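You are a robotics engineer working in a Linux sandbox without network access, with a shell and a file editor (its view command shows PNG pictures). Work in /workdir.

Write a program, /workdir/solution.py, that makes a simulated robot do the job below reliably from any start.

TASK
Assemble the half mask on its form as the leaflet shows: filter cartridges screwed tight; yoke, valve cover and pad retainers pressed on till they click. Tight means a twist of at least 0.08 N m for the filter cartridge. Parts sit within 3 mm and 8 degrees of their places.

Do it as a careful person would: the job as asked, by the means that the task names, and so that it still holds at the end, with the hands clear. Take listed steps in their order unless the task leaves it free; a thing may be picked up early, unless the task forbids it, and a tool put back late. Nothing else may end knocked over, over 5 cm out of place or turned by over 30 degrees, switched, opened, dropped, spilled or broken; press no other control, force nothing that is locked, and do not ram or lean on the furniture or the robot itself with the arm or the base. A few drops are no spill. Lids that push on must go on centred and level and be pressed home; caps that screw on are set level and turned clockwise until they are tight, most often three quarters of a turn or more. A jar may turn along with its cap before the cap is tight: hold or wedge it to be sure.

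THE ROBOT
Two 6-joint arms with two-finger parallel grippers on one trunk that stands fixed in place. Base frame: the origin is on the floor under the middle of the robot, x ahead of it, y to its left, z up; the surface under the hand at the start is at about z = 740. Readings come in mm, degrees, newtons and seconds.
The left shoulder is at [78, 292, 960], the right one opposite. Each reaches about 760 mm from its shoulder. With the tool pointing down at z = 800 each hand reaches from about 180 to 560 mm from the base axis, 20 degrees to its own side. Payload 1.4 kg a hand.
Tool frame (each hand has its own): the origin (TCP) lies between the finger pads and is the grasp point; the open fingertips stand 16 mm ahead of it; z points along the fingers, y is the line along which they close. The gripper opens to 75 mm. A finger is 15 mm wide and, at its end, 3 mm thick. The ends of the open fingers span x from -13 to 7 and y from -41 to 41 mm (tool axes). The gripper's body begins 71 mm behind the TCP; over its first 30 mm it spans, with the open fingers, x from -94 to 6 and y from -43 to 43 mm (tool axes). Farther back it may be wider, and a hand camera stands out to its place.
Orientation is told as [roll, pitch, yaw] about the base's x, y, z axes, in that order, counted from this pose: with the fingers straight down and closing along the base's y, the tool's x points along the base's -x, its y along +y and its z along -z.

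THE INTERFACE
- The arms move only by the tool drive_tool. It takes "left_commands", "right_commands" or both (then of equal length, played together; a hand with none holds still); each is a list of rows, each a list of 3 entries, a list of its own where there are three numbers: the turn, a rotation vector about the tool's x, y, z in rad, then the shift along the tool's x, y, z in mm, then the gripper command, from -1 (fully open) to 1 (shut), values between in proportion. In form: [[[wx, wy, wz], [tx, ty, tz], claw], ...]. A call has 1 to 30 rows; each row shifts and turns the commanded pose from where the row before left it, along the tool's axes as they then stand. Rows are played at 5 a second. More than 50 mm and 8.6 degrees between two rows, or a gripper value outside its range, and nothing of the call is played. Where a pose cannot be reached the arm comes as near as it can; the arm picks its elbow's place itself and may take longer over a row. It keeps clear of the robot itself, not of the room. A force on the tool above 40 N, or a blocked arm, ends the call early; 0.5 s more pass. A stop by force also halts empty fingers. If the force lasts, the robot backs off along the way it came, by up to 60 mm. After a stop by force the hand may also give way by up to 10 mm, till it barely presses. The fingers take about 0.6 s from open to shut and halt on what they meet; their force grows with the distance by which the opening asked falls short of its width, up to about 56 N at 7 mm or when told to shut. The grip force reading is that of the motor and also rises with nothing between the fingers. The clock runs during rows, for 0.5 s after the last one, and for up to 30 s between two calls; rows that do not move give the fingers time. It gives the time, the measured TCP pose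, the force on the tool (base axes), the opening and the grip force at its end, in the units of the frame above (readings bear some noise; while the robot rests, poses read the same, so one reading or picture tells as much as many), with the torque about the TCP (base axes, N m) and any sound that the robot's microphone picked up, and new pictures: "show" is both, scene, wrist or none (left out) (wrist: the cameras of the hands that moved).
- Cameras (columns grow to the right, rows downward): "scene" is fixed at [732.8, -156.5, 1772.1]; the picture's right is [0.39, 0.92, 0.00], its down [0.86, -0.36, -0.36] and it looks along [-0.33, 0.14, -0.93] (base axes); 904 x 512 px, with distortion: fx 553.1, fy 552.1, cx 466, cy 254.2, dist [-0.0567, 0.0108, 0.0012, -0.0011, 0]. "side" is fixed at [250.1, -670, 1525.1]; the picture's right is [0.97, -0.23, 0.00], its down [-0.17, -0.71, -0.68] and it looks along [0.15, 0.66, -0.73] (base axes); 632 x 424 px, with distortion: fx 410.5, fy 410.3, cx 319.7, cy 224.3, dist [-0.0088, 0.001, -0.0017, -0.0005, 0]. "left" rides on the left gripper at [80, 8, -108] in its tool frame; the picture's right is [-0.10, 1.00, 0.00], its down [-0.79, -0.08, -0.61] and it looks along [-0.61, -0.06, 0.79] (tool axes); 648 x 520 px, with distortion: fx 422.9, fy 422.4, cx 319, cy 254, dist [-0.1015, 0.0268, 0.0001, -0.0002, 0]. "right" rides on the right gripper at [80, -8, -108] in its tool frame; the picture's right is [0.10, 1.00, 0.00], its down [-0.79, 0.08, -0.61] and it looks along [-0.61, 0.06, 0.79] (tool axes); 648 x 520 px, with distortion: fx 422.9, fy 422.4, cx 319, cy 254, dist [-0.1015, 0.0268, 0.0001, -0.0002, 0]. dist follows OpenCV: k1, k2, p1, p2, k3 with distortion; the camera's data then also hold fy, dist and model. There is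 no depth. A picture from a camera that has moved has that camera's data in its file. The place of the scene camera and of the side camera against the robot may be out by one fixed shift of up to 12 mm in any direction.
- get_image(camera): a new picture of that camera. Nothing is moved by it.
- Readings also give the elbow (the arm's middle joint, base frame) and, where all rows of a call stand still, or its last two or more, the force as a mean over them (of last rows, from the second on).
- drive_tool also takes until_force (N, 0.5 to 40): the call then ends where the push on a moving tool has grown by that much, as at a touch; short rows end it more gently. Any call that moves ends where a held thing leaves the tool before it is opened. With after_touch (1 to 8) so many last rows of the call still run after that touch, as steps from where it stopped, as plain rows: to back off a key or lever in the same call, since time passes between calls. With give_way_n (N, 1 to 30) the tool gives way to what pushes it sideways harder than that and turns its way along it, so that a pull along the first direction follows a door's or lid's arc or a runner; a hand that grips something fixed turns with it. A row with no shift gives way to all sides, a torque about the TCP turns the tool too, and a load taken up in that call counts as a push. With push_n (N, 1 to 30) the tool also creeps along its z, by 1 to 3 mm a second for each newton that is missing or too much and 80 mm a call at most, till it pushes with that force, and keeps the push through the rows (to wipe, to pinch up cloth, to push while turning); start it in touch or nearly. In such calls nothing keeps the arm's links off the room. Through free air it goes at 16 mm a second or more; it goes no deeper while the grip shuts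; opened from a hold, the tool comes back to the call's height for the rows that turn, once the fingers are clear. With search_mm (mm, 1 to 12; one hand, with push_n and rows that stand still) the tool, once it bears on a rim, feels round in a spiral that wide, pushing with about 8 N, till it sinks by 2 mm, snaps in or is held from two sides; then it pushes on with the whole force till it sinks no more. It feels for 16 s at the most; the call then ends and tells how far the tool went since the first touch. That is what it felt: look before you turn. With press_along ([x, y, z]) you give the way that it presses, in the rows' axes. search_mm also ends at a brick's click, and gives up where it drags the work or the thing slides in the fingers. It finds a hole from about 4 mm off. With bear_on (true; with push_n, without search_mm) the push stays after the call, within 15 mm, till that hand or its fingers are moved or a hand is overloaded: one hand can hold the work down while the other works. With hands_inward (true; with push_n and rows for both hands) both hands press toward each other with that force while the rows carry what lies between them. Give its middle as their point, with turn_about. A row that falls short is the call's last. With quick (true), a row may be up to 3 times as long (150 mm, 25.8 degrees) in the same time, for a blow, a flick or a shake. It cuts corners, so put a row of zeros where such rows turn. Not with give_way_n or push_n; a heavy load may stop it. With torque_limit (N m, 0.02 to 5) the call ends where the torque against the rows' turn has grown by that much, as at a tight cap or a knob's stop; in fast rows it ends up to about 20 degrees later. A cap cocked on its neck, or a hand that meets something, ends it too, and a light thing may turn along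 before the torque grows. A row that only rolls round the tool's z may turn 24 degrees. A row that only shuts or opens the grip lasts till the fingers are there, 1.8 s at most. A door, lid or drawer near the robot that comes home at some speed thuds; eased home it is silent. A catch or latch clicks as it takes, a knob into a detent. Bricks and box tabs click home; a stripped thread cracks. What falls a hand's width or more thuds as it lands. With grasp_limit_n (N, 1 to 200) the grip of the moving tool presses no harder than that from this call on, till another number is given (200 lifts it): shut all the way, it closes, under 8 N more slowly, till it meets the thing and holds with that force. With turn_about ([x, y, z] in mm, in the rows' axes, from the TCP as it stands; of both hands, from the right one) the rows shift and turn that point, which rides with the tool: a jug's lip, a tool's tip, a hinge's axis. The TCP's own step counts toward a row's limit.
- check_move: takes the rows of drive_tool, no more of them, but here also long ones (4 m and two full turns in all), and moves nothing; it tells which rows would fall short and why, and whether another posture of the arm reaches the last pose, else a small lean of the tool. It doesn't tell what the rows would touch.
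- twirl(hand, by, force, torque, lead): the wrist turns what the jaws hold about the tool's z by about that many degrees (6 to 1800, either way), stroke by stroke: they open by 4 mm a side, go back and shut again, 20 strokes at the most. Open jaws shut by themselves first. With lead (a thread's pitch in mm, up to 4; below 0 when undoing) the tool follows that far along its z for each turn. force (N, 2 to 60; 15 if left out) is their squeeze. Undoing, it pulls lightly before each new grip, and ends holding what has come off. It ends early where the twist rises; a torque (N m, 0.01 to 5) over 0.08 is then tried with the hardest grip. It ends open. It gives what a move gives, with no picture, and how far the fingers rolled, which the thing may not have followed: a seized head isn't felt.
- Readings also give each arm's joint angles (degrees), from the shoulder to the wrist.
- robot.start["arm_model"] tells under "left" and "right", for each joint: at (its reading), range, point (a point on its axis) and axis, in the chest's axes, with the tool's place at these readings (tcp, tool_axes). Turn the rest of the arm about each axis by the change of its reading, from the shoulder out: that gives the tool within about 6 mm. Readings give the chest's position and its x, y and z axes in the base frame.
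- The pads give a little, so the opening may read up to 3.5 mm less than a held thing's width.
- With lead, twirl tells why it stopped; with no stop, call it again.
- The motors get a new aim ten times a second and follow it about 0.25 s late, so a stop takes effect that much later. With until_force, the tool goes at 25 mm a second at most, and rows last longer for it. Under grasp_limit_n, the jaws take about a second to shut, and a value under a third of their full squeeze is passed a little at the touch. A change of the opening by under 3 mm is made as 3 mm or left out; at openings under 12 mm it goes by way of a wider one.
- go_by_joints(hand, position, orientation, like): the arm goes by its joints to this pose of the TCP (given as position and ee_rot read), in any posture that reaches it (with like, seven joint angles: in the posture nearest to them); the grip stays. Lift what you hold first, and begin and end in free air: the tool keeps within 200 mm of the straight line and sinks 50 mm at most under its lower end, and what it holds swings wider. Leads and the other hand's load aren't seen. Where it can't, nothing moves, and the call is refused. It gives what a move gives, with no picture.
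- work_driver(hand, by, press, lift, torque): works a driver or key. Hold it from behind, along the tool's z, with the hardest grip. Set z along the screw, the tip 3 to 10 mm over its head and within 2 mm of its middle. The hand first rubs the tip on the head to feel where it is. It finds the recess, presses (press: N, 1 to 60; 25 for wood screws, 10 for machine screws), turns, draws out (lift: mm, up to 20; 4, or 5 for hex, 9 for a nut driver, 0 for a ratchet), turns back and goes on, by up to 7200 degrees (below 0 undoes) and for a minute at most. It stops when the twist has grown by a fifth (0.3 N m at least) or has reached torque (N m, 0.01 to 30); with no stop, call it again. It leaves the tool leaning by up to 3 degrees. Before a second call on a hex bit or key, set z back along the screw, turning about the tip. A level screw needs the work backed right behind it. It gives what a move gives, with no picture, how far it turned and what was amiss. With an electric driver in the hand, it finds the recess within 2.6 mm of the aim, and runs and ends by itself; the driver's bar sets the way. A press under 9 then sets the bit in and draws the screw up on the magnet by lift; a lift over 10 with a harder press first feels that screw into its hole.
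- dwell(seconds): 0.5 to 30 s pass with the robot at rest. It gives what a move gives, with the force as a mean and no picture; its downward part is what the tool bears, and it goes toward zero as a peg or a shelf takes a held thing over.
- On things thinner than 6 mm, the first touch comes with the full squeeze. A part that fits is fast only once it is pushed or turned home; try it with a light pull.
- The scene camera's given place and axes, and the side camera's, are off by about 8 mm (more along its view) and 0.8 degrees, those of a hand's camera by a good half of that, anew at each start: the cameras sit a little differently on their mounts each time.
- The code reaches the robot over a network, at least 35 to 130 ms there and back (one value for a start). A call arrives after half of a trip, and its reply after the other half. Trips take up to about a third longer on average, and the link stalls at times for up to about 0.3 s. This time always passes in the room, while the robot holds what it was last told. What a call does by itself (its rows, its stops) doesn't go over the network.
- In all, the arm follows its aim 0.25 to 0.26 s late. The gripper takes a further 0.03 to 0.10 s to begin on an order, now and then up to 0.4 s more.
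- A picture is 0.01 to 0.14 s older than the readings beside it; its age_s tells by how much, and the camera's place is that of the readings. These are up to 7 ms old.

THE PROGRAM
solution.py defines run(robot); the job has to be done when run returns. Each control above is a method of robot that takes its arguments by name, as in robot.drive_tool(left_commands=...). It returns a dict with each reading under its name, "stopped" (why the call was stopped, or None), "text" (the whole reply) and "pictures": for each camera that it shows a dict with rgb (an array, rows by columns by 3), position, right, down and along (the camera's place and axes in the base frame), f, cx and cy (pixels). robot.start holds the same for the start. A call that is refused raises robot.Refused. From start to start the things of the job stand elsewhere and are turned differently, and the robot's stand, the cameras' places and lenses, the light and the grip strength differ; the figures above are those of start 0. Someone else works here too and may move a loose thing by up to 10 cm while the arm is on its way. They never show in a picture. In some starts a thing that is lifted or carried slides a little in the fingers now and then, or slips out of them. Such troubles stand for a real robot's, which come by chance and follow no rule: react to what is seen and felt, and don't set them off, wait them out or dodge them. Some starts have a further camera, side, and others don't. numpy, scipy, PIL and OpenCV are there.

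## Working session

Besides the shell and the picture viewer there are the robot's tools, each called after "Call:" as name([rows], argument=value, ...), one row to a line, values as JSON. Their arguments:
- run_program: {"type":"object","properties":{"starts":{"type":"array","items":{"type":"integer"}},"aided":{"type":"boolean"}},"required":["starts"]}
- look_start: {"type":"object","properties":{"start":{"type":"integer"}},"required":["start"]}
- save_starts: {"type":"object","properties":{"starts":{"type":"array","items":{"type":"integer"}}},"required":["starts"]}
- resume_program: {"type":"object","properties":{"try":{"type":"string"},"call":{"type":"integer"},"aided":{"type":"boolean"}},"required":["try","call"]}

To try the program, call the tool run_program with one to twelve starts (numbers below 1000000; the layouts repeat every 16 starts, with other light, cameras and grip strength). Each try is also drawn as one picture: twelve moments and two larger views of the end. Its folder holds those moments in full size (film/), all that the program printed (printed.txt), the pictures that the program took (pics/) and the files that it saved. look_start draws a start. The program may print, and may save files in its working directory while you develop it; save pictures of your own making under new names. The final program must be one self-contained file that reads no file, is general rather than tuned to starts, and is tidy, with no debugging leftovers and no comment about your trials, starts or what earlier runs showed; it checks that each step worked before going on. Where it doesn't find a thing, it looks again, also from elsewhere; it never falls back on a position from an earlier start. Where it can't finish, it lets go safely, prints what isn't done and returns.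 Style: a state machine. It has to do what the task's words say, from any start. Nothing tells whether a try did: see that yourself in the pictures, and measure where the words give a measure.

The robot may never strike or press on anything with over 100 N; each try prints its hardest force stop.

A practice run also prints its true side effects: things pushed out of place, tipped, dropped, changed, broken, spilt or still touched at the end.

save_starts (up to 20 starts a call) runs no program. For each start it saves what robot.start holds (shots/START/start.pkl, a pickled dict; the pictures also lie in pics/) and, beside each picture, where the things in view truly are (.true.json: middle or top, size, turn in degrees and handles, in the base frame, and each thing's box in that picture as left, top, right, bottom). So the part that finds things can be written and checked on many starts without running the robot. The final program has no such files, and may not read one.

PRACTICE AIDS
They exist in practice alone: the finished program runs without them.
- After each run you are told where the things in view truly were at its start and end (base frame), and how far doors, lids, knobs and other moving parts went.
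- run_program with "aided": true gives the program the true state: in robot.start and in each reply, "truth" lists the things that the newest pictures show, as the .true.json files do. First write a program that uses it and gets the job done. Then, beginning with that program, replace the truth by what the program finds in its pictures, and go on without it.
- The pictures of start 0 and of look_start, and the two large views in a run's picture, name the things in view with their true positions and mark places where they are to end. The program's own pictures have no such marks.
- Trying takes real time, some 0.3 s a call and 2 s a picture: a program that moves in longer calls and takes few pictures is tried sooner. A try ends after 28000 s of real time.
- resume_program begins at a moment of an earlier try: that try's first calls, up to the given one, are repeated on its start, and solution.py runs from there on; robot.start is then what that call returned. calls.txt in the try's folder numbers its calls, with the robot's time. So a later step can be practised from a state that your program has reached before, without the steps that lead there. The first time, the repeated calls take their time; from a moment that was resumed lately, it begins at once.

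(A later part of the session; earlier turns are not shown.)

```bash
cd /workdir/dev; cat src/s30_fit.py src/s40_kinematics.py src/s50_map.py src/s55_things.py
```

```text
# ---------------------------------------------------------------- pictures and model fitting

class Picture:
    """One picture with its camera; `pose` is the camera's given place in the base frame."""

    def __init__(self, data):
        self.rgb = cv2.GaussianBlur(data["rgb"].astype(np.float32), (0, 0), 0.6)
        self.focal = np.array([data["f"], data.get("fy", data["f"])], float)
        self.centre = np.array([data["cx"], data["cy"]], float)
        self.dist = np.array(data.get("dist", np.zeros(5)), float)
        self.pose = pose(data["position"], nearest_rotation(np.array([data["right"], data["down"], data["along"]], float).T))
        self.size = np.array(self.rgb.shape[1::-1])
        self.blocked = np.zeros(self.rgb.shape[:2], np.uint8)
        self.tool = None

    def project(self, points):
        """Pixels of points in the camera's frame."""
        k1, k2, p1, p2, k3 = self.dist
        x, y = (np.clip(points[..., i] / np.maximum(points[..., 2], 1.0), -3, 3) for i in (0, 1))
        r2 = x * x + y * y
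        bend = np.minimum(r2, 1.5)
        radial = 1 + bend * (k1 + bend * (k2 + bend * k3))
        u = x * radial + 2 * p1 * x * y + p2 * (r2 + 2 * x * x)
        v = y * radial + 2 * p2 * x * y + p1 * (r2 + 2 * y * y)
        return np.stack([u, v], -1) * self.focal + self.centre

    def rays(self, pixels):
        matrix = np.array([[self.focal[0], 0, self.centre[0]], [0, self.focal[1], self.centre[1]], [0, 0, 1]])
        flat = cv2.undistortPoints(np.array(pixels, float).reshape(-1, 1, 2), matrix, self.dist)[:, 0]
        return np.c_[flat, np.ones(len(flat))]

    def sample(self, pixels, image=None):
        pixels = pixels.astype(np.float32)
        return cv2.remap(self.rgb if image is None else image, pixels[..., 0], pixels[..., 1],
                         cv2.INTER_LINEAR, borderMode=cv2.BORDER_REPLICATE)

    def mask_hand(self, eye, width):
        """Mark what the hand covers; `eye` is the camera's pose in the tool frame."""
        self.tool, patches = eye, [[(6.5, y, z) for y, z in ((-75, -62), (75, -62), (75, -105), (-75, -105))]]
        for side in (-1, 1):
            corners = finger_corners(width, side)
            patches += [corners[[0, 1, 2, 3, 4, 8]], corners[4:], corners[:8]]
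        for corners in patches:
            border = np.concatenate([np.linspace(a, b, 8) for a, b in zip(corners, np.roll(corners, -1, 0))])
            cv2.fillPoly(self.blocked, [np.rint(self.project(apply(inv(eye), border))).astype(np.int32)], 1)
        self.blocked = cv2.dilate(self.blocked, np.ones((7, 7), np.uint8))

    def mask_balls(self, balls):
        """Mark what spheres (x, y, z, radius; base frame) cover."""
        seen = apply(inv(self.pose), balls[:, :3])
        for (u, v), (x, y, z), radius in zip(self.project(seen), seen, balls[:, 3]):
            if z > radius:
                cv2.circle(self.blocked, (int(u), int(v)), int(radius * self.focal[0] / z * np.sqrt(np.hypot(np.hypot(x, y), z) / z)), 1, -1)

    def shows(self, points):
        """Which points (camera frame) lie in the picture and are not behind the hand."""
        pixels = self.project(points)
        inside = ((pixels > 3) & (pixels < self.size - 4)).all(-1) & (points[..., 2] > 20)
        u, v = np.moveaxis(np.clip(pixels, 0, self.size - 1).astype(int), -1, 0)
        in_front = self.tool is not None and apply(self.tool, points)[..., 0] > TIP[0] + 3
        return inside & ((self.blocked[v, u] == 0) | in_front)


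class Outline:
    """The edge points of a shape at pose T (camera frame) that a picture should show."""

    def __init__(self, picture, shape, T, hiders=(), most=900):
        points, normals, hues, weights = shape.seen_from(inv(T)[:3, 3])
        seen = apply(T, points)
        pixels = picture.project(seen)
        keep = picture.shows(seen)
        for other, place in hiders:
            back = inv(place)
            keep[keep] = ~other.hides(apply(back, seen[keep]), back[:3, 3], np.arange(1.0, 150, 2.0))
        keep = np.flatnonzero(keep)
        keep = keep[np.linspace(0, len(keep) - 1, min(most, len(keep))).astype(int)]
        self.points, self.pixels, self.hues, self.weights = (v[keep] for v in (points, pixels, hues, weights))
        seen, normals = seen[keep], normals[keep] @ T[:3, :3].T
        along = unit(picture.project(seen + 0.1 * unit(np.cross(normals, seen))) - self.pixels)
        across = along[:, ::-1] * (1, -1)
        self.across = across * np.sign((across * (picture.project(seen + 0.1 * normals) - self.pixels)).sum(1))[:, None]
        self.along = along


def contrast(slope, level, hues):
    """Edge strength (about 0 to 1) from colour slopes across an edge and the local brightness."""
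    weights = HUE_WEIGHTS[hues].reshape((len(hues),) + (1,) * (slope.ndim - 2) + (3,))
    plain = 0.5 * np.sqrt((slope ** 2).mean(-1))
    strength = np.where(weights.any(-1), (slope * weights).sum(-1), plain)
    return strength, np.clip(np.tanh(strength / (0.06 * (level + 25))), 0, 1)


def edge_candidates(picture, outline, reach, count=4):
    """For each outline point the best few edges across it: offsets (px) and strengths."""
    steps = np.arange(-reach - 1, reach + 1.01, 0.5)
    line = outline.pixels[:, None] + outline.across[:, None] * steps[:, None]
    colour = sum(picture.sample(line + outline.along[:, None] * t) for t in (-1.3, 0, 1.3)) / 3
    level = ndimage.uniform_filter1d(colour.mean(-1), 9, axis=1)[:, 1:-1]
    raw, strength = contrast(colour[:, 2:] - colour[:, :-2], level, outline.hues)
    before, here, after = raw[:, :-2], raw[:, 1:-1], raw[:, 2:]
    strength = strength[:, 1:-1] * ((here > before) & (here >= after))
    offsets = steps[2:-2] + 0.25 * (after - before) / np.maximum(2 * here - before - after, 1e-3) * (strength > 0)
    best = np.argsort(-strength * np.exp(-0.5 * (offsets / reach) ** 2), axis=1)[:, :count]
    return np.take_along_axis(offsets, best, 1), np.take_along_axis(strength, best, 1)


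def best_shift(picture, outline, reach):
    """The picture shift (px) that lays an outline best on the edges, and its score."""
    stride = 2 if reach > 12 else 1
    smooth = cv2.GaussianBlur(picture.rgb, (0, 0), 0.6 * stride)
    slopes = np.dstack([cv2.Sobel(smooth, cv2.CV_32F, *d, scale=1 / 8) for d in ((1, 0), (0, 1))] + [smooth.mean(-1)])
    slopes[picture.blocked > 0, :6] = 0
    grid = np.arange(-reach, reach + 1, stride)
    shifts = np.stack(np.meshgrid(grid, grid), -1).reshape(-1, 2)
    pick = np.linspace(0, len(outline.pixels) - 1, min(260, len(outline.pixels))).astype(int)
    u, v = np.moveaxis(np.clip(np.rint(outline.pixels[pick, None]).astype(int) + shifts, 0, picture.size - 1), -1, 0)
    local, across = slopes[v, u], outline.across[pick, None, :].astype(np.float32)
    slope = local[..., :3] * across[..., :1] + local[..., 3:6] * across[..., 1:]
    sideways = np.abs(local[..., :3] * across[..., 1:] - local[..., 3:6] * across[..., :1]).mean(-1)
    straight = 1 / (1 + (2 * sideways / (np.abs(slope).mean(-1) + 0.5)) ** 2)
    weights = outline.weights[pick] * np.where(outline.hues[pick] > 0, 1.0, 0.5)
    scores = weights @ (contrast(slope, local[..., 6], outline.hues[pick])[1] * straight) / weights.sum()
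    scores *= 1 - 0.1 * (shifts ** 2).sum(1) / reach ** 2
    return shifts[scores.argmax()], scores.max()


def spread(T, shift=(0, 0, 0), turn=(0, 0, 0), camera_shift=0.0, camera_turn=0.0):
    """Covariance of a pose T (camera frame): its own play (mm, degrees, own axes) and the camera's."""
    own = np.kron(np.eye(2), T[:3, :3]) * np.r_[np.multiply(turn, np.ones(3)) * DEG, np.multiply(shift, np.ones(3))]
    camera = np.block([[np.eye(3) * camera_turn * DEG, np.zeros((3, 3))],
                       [-skew(T[:3, 3]) * camera_turn * DEG, np.eye(3) * camera_shift]])
    return own @ own.T + camera @ camera.T + np.diag([1e-8] * 3 + [1e-4] * 3)


def difference(T, T0):
    return np.r_[rotvec(T[:3, :3] @ T0[:3, :3].T), T[:3, 3] - T0[:3, 3]]


def stepped(T, step):
    return pose(T[:3, 3] + step[3:], rot(step[:3]) @ T[:3, :3])


def pixel_jacobian(picture, T, points):
    seen = apply(T, points)
    flat = np.stack([picture.project(seen + 0.05 * e) - picture.project(seen - 0.05 * e) for e in np.eye(3)], -1) * 10
    return np.concatenate([np.cross((seen - T[:3, 3])[:, None], flat), flat], -1)


class Fit:
    """A shape laid on a picture: pose T in the camera's frame, its covariance, and how well it fits."""

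    def __init__(self, picture, shape, guess, covariance, search=0, hiders=(), start=None, reaches=(7, 4, 3)):
        self.T, self.covariance, self.score, self.count = guess if start is None else start, covariance, 0.0, 0
        prior = np.linalg.inv(covariance)
        if search:
            outline = Outline(picture, shape, self.T, hiders)
            if len(outline.points) < 12:
                return
            shift, _ = best_shift(picture, outline, search)
            J = pixel_jacobian(picture, self.T, outline.points).reshape(-1, 6)
            weight = 2.0 / len(outline.points)
            self.T = stepped(self.T, np.linalg.solve(weight * J.T @ J + prior, weight * J.T @ np.tile(shift, len(J) // 2)))
        for reach in reaches:
            outline = Outline(picture, shape, self.T, hiders)
            if len(outline.points) < 12:
                self.score = 0.0
                return
            offsets, strengths = edge_candidates(picture, outline, reach)
            J = (pixel_jacobian(picture, self.T, outline.points) * outline.across[..., None]).sum(1)
            error, step = difference(self.T, guess), np.zeros(6)
            for width in np.geomspace(reach * 0.45, max(0.6, reach * 0.2), 7):
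                miss = offsets - (J @ step)[:, None]
                belief = strengths ** 2 * np.exp(-0.5 * (miss / width) ** 2)
                belief /= belief.sum(1, keepdims=True) + 0.06
                weight = outline.weights * belief.sum(1) / (6 * width ** 2)
                pull = outline.weights * (belief * miss).sum(1) / (6 * width ** 2)
                information = (J.T * weight) @ J + prior
                step += np.linalg.solve(information, J.T @ pull - prior @ (error + step))
            self.T = stepped(self.T, step)
        miss = offsets - (J @ step)[:, None]
        self.hits = (np.minimum(strengths * 2.5, 1) * np.exp(-0.5 * (miss / 0.9) ** 2)).max(1)
        self.outline, self.count = outline, len(self.hits)
        self.score = float(np.average(self.hits, weights=outline.weights))
        self.covariance = np.linalg.inv(information)
        self.surprise = float(np.sqrt((error + step) @ prior @ (error + step)))



# ---------------------------------------------------------------- arm geometry

LIMITS = np.array([[-148, 173], [-88, 118], [31, 175], [-88, 88], [2, 178], [-118, 118]], float)
STIFFNESS = np.array([80.0, 80, 80, 10, 10, 10])  # N m / rad
UPPER_ARM, FOREARM, ELBOW_OFFSET, WRIST, HAND, TCP_OFFSET = 264.0, 245.0, 60.0, 73.9, 166.4, 44.0


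def waist(hand):
    return np.array([60.0, 300.0 * SIDE[hand], 960.0])


def chain(hand, q):
    """Tool pose at joint angles q (degrees), with each joint's axis and a point on it."""
    s, (a, b, c, d, e, f) = SIDE[hand], np.multiply(q, DEG)
    out, normal = np.array([np.cos(a), -s * np.sin(a), 0]), np.array([s * np.sin(a), np.cos(a), 0])

    def link(angle):
        return out * np.sin(angle) + Z * np.cos(angle)

    shoulder = waist(hand) + 20 * out
    elbow = shoulder + UPPER_ARM * link(b)
    wrist = elbow + FOREARM * link(b + c) + ELBOW_OFFSET * link(b + c - np.pi / 2)
    ahead, back = link(b + c + d), link(b + c + d + np.pi / 2)
    palm = wrist + WRIST * ahead
    z = ahead * np.sin(e) - s * normal * np.cos(e)
    x = back * np.cos(f) - s * np.cross(z, back) * np.sin(f)
    T = pose(palm + HAND * z + TCP_OFFSET * x, np.c_[x, np.cross(z, x), z])
    return T, np.array([-s * Z, normal, normal, normal, -s * back, -s * z]), np.array([waist(hand), shoulder, elbow, wrist, palm, palm])


def joints_for(hand, T):
    """Joint angles for tool poses (any leading shape); NaN where the arm is too short."""
    s, x, z = SIDE[hand], T[..., :3, 0], T[..., :3, 2]
    palm = T[..., :3, 3] - TCP_OFFSET * x - HAND * z - waist(hand)
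    bearing = np.arctan2(palm[..., 1], palm[..., 0])
    out = np.stack([np.cos(bearing), np.sin(bearing), 0 * bearing], -1)
    tilt = np.arctan2((z * out).sum(-1), -z[..., 2])
    sideways = np.arcsin(np.clip(z[..., 1] * out[..., 0] - z[..., 0] * out[..., 1], -1, 1))
    r, h = np.hypot(palm[..., 0], palm[..., 1]) - WRIST * np.sin(tilt) - 20, palm[..., 2] + WRIST * np.cos(tilt)
    lower = np.hypot(FOREARM, ELBOW_OFFSET)
    cosine = (r * r + h * h - UPPER_ARM ** 2 - lower ** 2) / (2 * UPPER_ARM * lower)
    bend = np.where(cosine < 1, np.arccos(np.clip(cosine, -1, 1)), np.nan)
    shoulder = np.arctan2(r, h) - np.arctan2(lower * np.sin(bend), UPPER_ARM + lower * np.cos(bend))
    elbow = bend + np.arctan2(ELBOW_OFFSET, FOREARM)
    back = -out * np.cos(tilt)[..., None] - Z * np.sin(tilt)[..., None]
    roll = np.arctan2((np.cross(back, x) * z).sum(-1), (back * x).sum(-1))
    return np.stack([-s * bearing, shoulder, elbow, np.pi - tilt - shoulder - elbow, np.pi / 2 + s * sideways, -s * roll], -1) / DEG


def slack(q):
    """Degrees to the nearest joint limit; negative where a pose is out of reach."""
    return np.nan_to_num(np.minimum(q - LIMITS[:, 0], LIMITS[:, 1] - q), nan=-99).min(-1)


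# ---------------------------------------------------------------- what is known about the room and the arms

class Map:
    """A Kalman filter over the arms' joint offsets, the table's height, the scene camera's error and the places of standing things."""

    OFFSETS = {"left": slice(0, 6), "right": slice(6, 12)}
    SCENE = slice(13, 19)
    SAG = np.array([0, 0.12, 0.04, 1.0, 0.8, 0]) / 100
    PLAY = np.array([0.2, 0.14, 0.14, 0.2, 0.2, 0.25])

    def __init__(self):
        self.state = np.r_[np.tile([0, -1.0, 0, -0.2, 0, 0], 2), 740.0, np.zeros(6)]
        self.cover = np.diag(np.r_[np.tile([1.0, 1.2, 1.3, 1.8, 1.6, 2.2], 2), 2.5, np.repeat((0.7 * DEG, 9), 3)] ** 2)

    @property
    def table(self):
        return self.state[12]

    def joint_error(self, hand, q):
        """True minus read joint angles: fixed offsets, and the sag under the hand's weight."""
        T, axes, points = chain(hand, q)
        levers = (axes * np.cross(apply(T, (-35, 0, -120)) - points, -Z)).sum(1)
        return self.state[self.OFFSETS[hand]] + self.SAG * levers

    def add(self):
        """Room for one more thing: x, y, height over the table, yaw."""
        self.state, self.cover = np.pad(self.state, (0, 4)), np.pad(self.cover, (0, 4))
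        return slice(len(self.state) - 4, len(self.state))

    def put(self, slot, T, doubt):
        self.state[slot] = (*T[:2, 3], T[2, 3] - self.table, yaw_of(T))
        self.cover[slot], self.cover[:, slot] = 0, 0
        self.cover[slot, slot] = np.diag(np.square(doubt))

    def tie_to_scene(self, slot, camera):
        """A place read from the scene camera's picture shares that camera's error."""
        ray = self.place(slot)[:3, 3] - camera[:3, 3]
        slopes = np.eye(len(self.state))
        slopes[slot, self.SCENE][:2] = (np.eye(3) - np.outer(ray, Z) / ray[2])[:2] @ np.c_[-skew(ray), np.eye(3)]
        self.cover = slopes @ self.cover @ slopes.T

    def loosen(self, slot, doubt):
        self.cover[slot, slot] += np.diag(np.square(doubt))

    def place(self, slot):
        x, y, lift, yaw = self.state[slot]
        return upright((x, y, self.table + lift), yaw)

    def camera(self, view):
        """Where a hand's camera truly was for a picture."""
        return chain(view.hand, view.q + self.joint_error(view.hand, view.q))[0] @ view.tool

    def predict(self, view, slot):
        """A thing's pose in a hand camera's frame, its covariance, and its slopes against the state."""
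        tool, axes, points = chain(view.hand, view.q + self.joint_error(view.hand, view.q))
        back, place = inv(tool @ view.tool), self.place(slot)
        R, T = back[:3, :3], back @ place
        H = np.zeros((6, len(self.state)))
        joints = -DEG * np.vstack([R @ axes.T, R @ np.cross(axes, place[:3, 3] - points).T])
        H[:, self.OFFSETS[view.hand]] = joints
        H[3:, 12] = R @ Z
        H[:, slot] = np.block([[np.zeros((3, 3)), DEG * R[:, 2:]], [R, np.zeros((3, 1))]])
        noise = (joints * self.PLAY) @ (joints * self.PLAY).T + spread(T, 0.3, (0.2, 0.2, 0.1), 0.5, 0.15)
        return T, H @ self.cover @ H.T + noise, H

    def learn(self, view, slot, fit):
        T, S, H = self.predict(view, slot)
        gain = self.cover @ H.T @ np.linalg.inv(S)
        self.state += gain @ difference(fit.T, T)
        self.cover -= gain @ (S - fit.covariance) @ gain.T


# ---------------------------------------------------------------- things, grips and obstacles

def raised(T, height):
    return moved(T, Z * height)


def leaning(azimuth, tilt):
    """Tool axes that point `tilt` degrees off the vertical toward `azimuth` and close level."""
    return rot(Z * azimuth * DEG) @ rot(-Y * tilt * DEG) @ DOWN


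class Kind:
    """A sort of part. `holds` are (x, y, width, azimuths, cost); the fingertips go `level` mm over its foot."""

    TILTS = np.arange(-25, 59, 3.0)
    AROUND = np.arange(-180, 180, 7.5)

    def __init__(self, name, shape, radius, height, width=0.0, level=0.0, squeeze=20.0, period=0.0, softness=0.0, weight=0.0, holds=None, lumps=None):
        self.name, self.shape, self.radius, self.height = name, shape, radius, height
        self.level, self.squeeze, self.period, self.softness, self.weight = level, squeeze, period, softness, weight
        self.lumps = np.array(lumps or [(0, 0, 0, 0, radius, height)], float)
        self.grips, self.tilts, self.widths, self.costs = map(np.array, zip(*[
            (self.grip(x, y, azimuth, tilt), tilt, span, cost(azimuth))
            for x, y, span, azimuths, cost in holds or [(0, 0, width, self.AROUND, lambda azimuth: 0)]
            for azimuth in azimuths for tilt in self.TILTS]))

    def grip(self, x, y, azimuth, tilt):
        """The tool's pose in the part's frame, with the fingers' lowest corner just short of (x, y)."""
        R = leaning(azimuth, tilt)
        corner = TIP if tilt >= 0 else TIP - 13.4 * X
        short = np.clip((45 - tilt) / 10, 0, 5) if tilt >= 0 else -4.0
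        return pose((x, y, self.level) - R @ corner - short * rot(Z * azimuth * DEG)[:, 0], R)

    def lumps_at(self, T):
        """Rounded boxes that stand for this part at a pose: x, y, yaw, half length, half width, radius, top."""
        middles = apply(T, np.c_[self.lumps[:, :2], self.lumps[:, 5]])
        return np.c_[middles[:, :2], np.full(len(middles), yaw_of(T)), self.lumps[:, 2:5], middles[:, 2]]


def port_hold(x, y):
    """Fingers on a port bear the facepiece best where they close along the line to its middle."""
    return x, y, 30.7, Kind.AROUND, lambda azimuth: 10 * abs(np.cos(np.arctan2(y, x) - azimuth * DEG)) ** 2


FORM = Kind("form", form_shape(), 128, 46, period=360, lumps=[(0, 0, *PLATE[:2], 0, 10), (-8, 0, 0, 0, 54, 46), (20, 0, 0, 0, 42, 46)])
LEAFLET = Kind("leaflet", leaflet_shape(), 220, 260, period=360, lumps=[(12 * k + 80, 0, 80, 212, 0, 21.7 * (k + 1)) for k in range(12)])
FACEPIECE = Kind("facepiece", facepiece_shape(), 67, 67, level=61, squeeze=45, period=360, weight=0.7,
                 holds=[port_hold(*at) for at in PORTS.values()],
                 lumps=[(-8, 0, 0, 0, 60, 42), (20, 0, 0, 0, 47, 42), (-8, 0, 0, 0, 50, 56), (18, 0, 0, 0, 40, 56), (*LUG, 3.3, 7.7, 0, 62)]
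                 + [(*at, 0, 0, radius, top) for at in PORTS.values() for radius, top in ((19, 58.6), (15.4, 67))])
YOKE = Kind("yoke", yoke_shape(), 47, 12, level=3.5, squeeze=35, period=180, lumps=[(0, 0, 46, 10, 0, 12)],
            holds=[(x * end, 0, width, (90 + 90 * end,), lambda azimuth, cost=cost: cost)
                   for end in (-1, 1) for x, width, cost in ((0, 14.7, 0), (24, 11.5, 4), (41, 19.8, 9))])
OUTLET = Kind("outlet valve", valve_shape("orange"), 10.5, 16, width=9, level=6, squeeze=20, softness=0.25)
INLET = Kind("inlet valve", valve_shape("yellow"), 10.5, 16, width=9, level=6, squeeze=20, softness=0.25)
COVER = Kind("valve cover", can_shape(19, 24.9, 0.3, "dark", (15.3,)), 19, 25, width=38, level=11, squeeze=25)
CARTRIDGE = Kind("cartridge", cartridge_shape(), 29, 36, width=57.5, level=20, squeeze=25, weight=0.5)
PAD = Kind("dust pad", can_shape(22, 9.8, 0.4, "any"), 22, 10, width=44, level=4.5, squeeze=8, softness=0.35)
RETAINER = Kind("retainer", can_shape(29.5, 13.4, 0.2, "blue", (26.25, 13.7, 12.0)), 29.5, 13.5, width=59, level=4, squeeze=20)


class Thing:
    """One part: where it stands, and whether it is missing, loose, held or fixed."""

    def __init__(self, kind, room):
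        self.kind, self.room, self.slot, self.state = kind, room, room.add(), "missing"

    def stands(self, T, doubt, lift=0.3, state="loose"):
        self.state = state
        self.room.put(self.slot, T if self.kind.period else pose(T[:3, 3]), (doubt, doubt, lift, 0.8 * doubt * bool(self.kind.period)))

    def loosen(self, doubt, lift=0.0):
        self.room.loosen(self.slot, (doubt, doubt, lift, 0.8 * doubt * bool(self.kind.period)))

    @property
    def place(self):
        return self.room.place(self.slot)

    @property
    def standing(self):
        return self.state in ("loose", "fixed")


def hand_points(hand, width):
    """Spheres (x, y, z, radius) on the hand's outside, in the tool frame."""
    points = []
    for side in (-1, 1):
        c = finger_corners(width, side)
        for a, b, n in ((4, 8, 6), (3, 2, 4), (2, 1, 4), (4, 5, 3), (5, 6, 8)):
            points += [(*p, 0) for p in np.linspace(c[a], c[b], n)]
        points += [(x, side * y, z, 3) for x in (4, -44, -91) for y, z in ((max(width / 2 + 22, 40), -65), (45, -98))]
    points += [(x, y, -68, 3) for x in (4, -91) for y in (-20, 0, 20)]
    points += [(-44, 0, z, 38) for z in (-125, -166, -205)]
    points += [(x, 8 * SIDE[hand], -112, radius) for x, radius in ((20, 8), (40, 8), (60, 8), (83, 17))]
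    return np.array(points, float)


def arm_balls(hand, q, width):
    """Spheres that cover a whole arm, in the base frame."""
    T, _, joints = chain(hand, q)
    links = [(*p, 50) for a, b in zip(joints[1:4], joints[2:5]) for p in np.linspace(a, b, 8)]
    return np.vstack([links, [(*joints[4], 90)], carried(T, hand_points(hand, width)) + (0, 0, 0, 20)])


def clearances(points, lumps):
    """Distance from spheres (any leading shape, by 4) to the nearest of the lumps."""
    x, y, yaw, length, breadth, radius, top = lumps.T.astype(np.float32)
    points = points.astype(np.float32)
    dx, dy, cos, sin = points[..., :1] - x, points[..., 1:2] - y, np.cos(yaw * DEG), np.sin(yaw * DEG)
    aside = np.hypot(np.maximum(np.abs(dx * cos + dy * sin) - length, 0), np.maximum(np.abs(dy * cos - dx * sin) - breadth, 0)) - radius
    above = points[..., 2:3] - top
    distance = np.where((aside > 0) & (above > 0), np.hypot(aside, above), np.maximum(aside, above))
    return distance.min(-1) - points[..., 3]


def carried(poses, points):
    """Spheres given in the tool frame, at each of the tool's poses."""
    centres = points[:, :3] @ np.swapaxes(poses[..., :3, :3], -1, -2) + poses[..., None, :3, 3]
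    return np.concatenate([centres, np.broadcast_to(points[:, 3:], centres.shape[:-1] + (1,))], -1)
```

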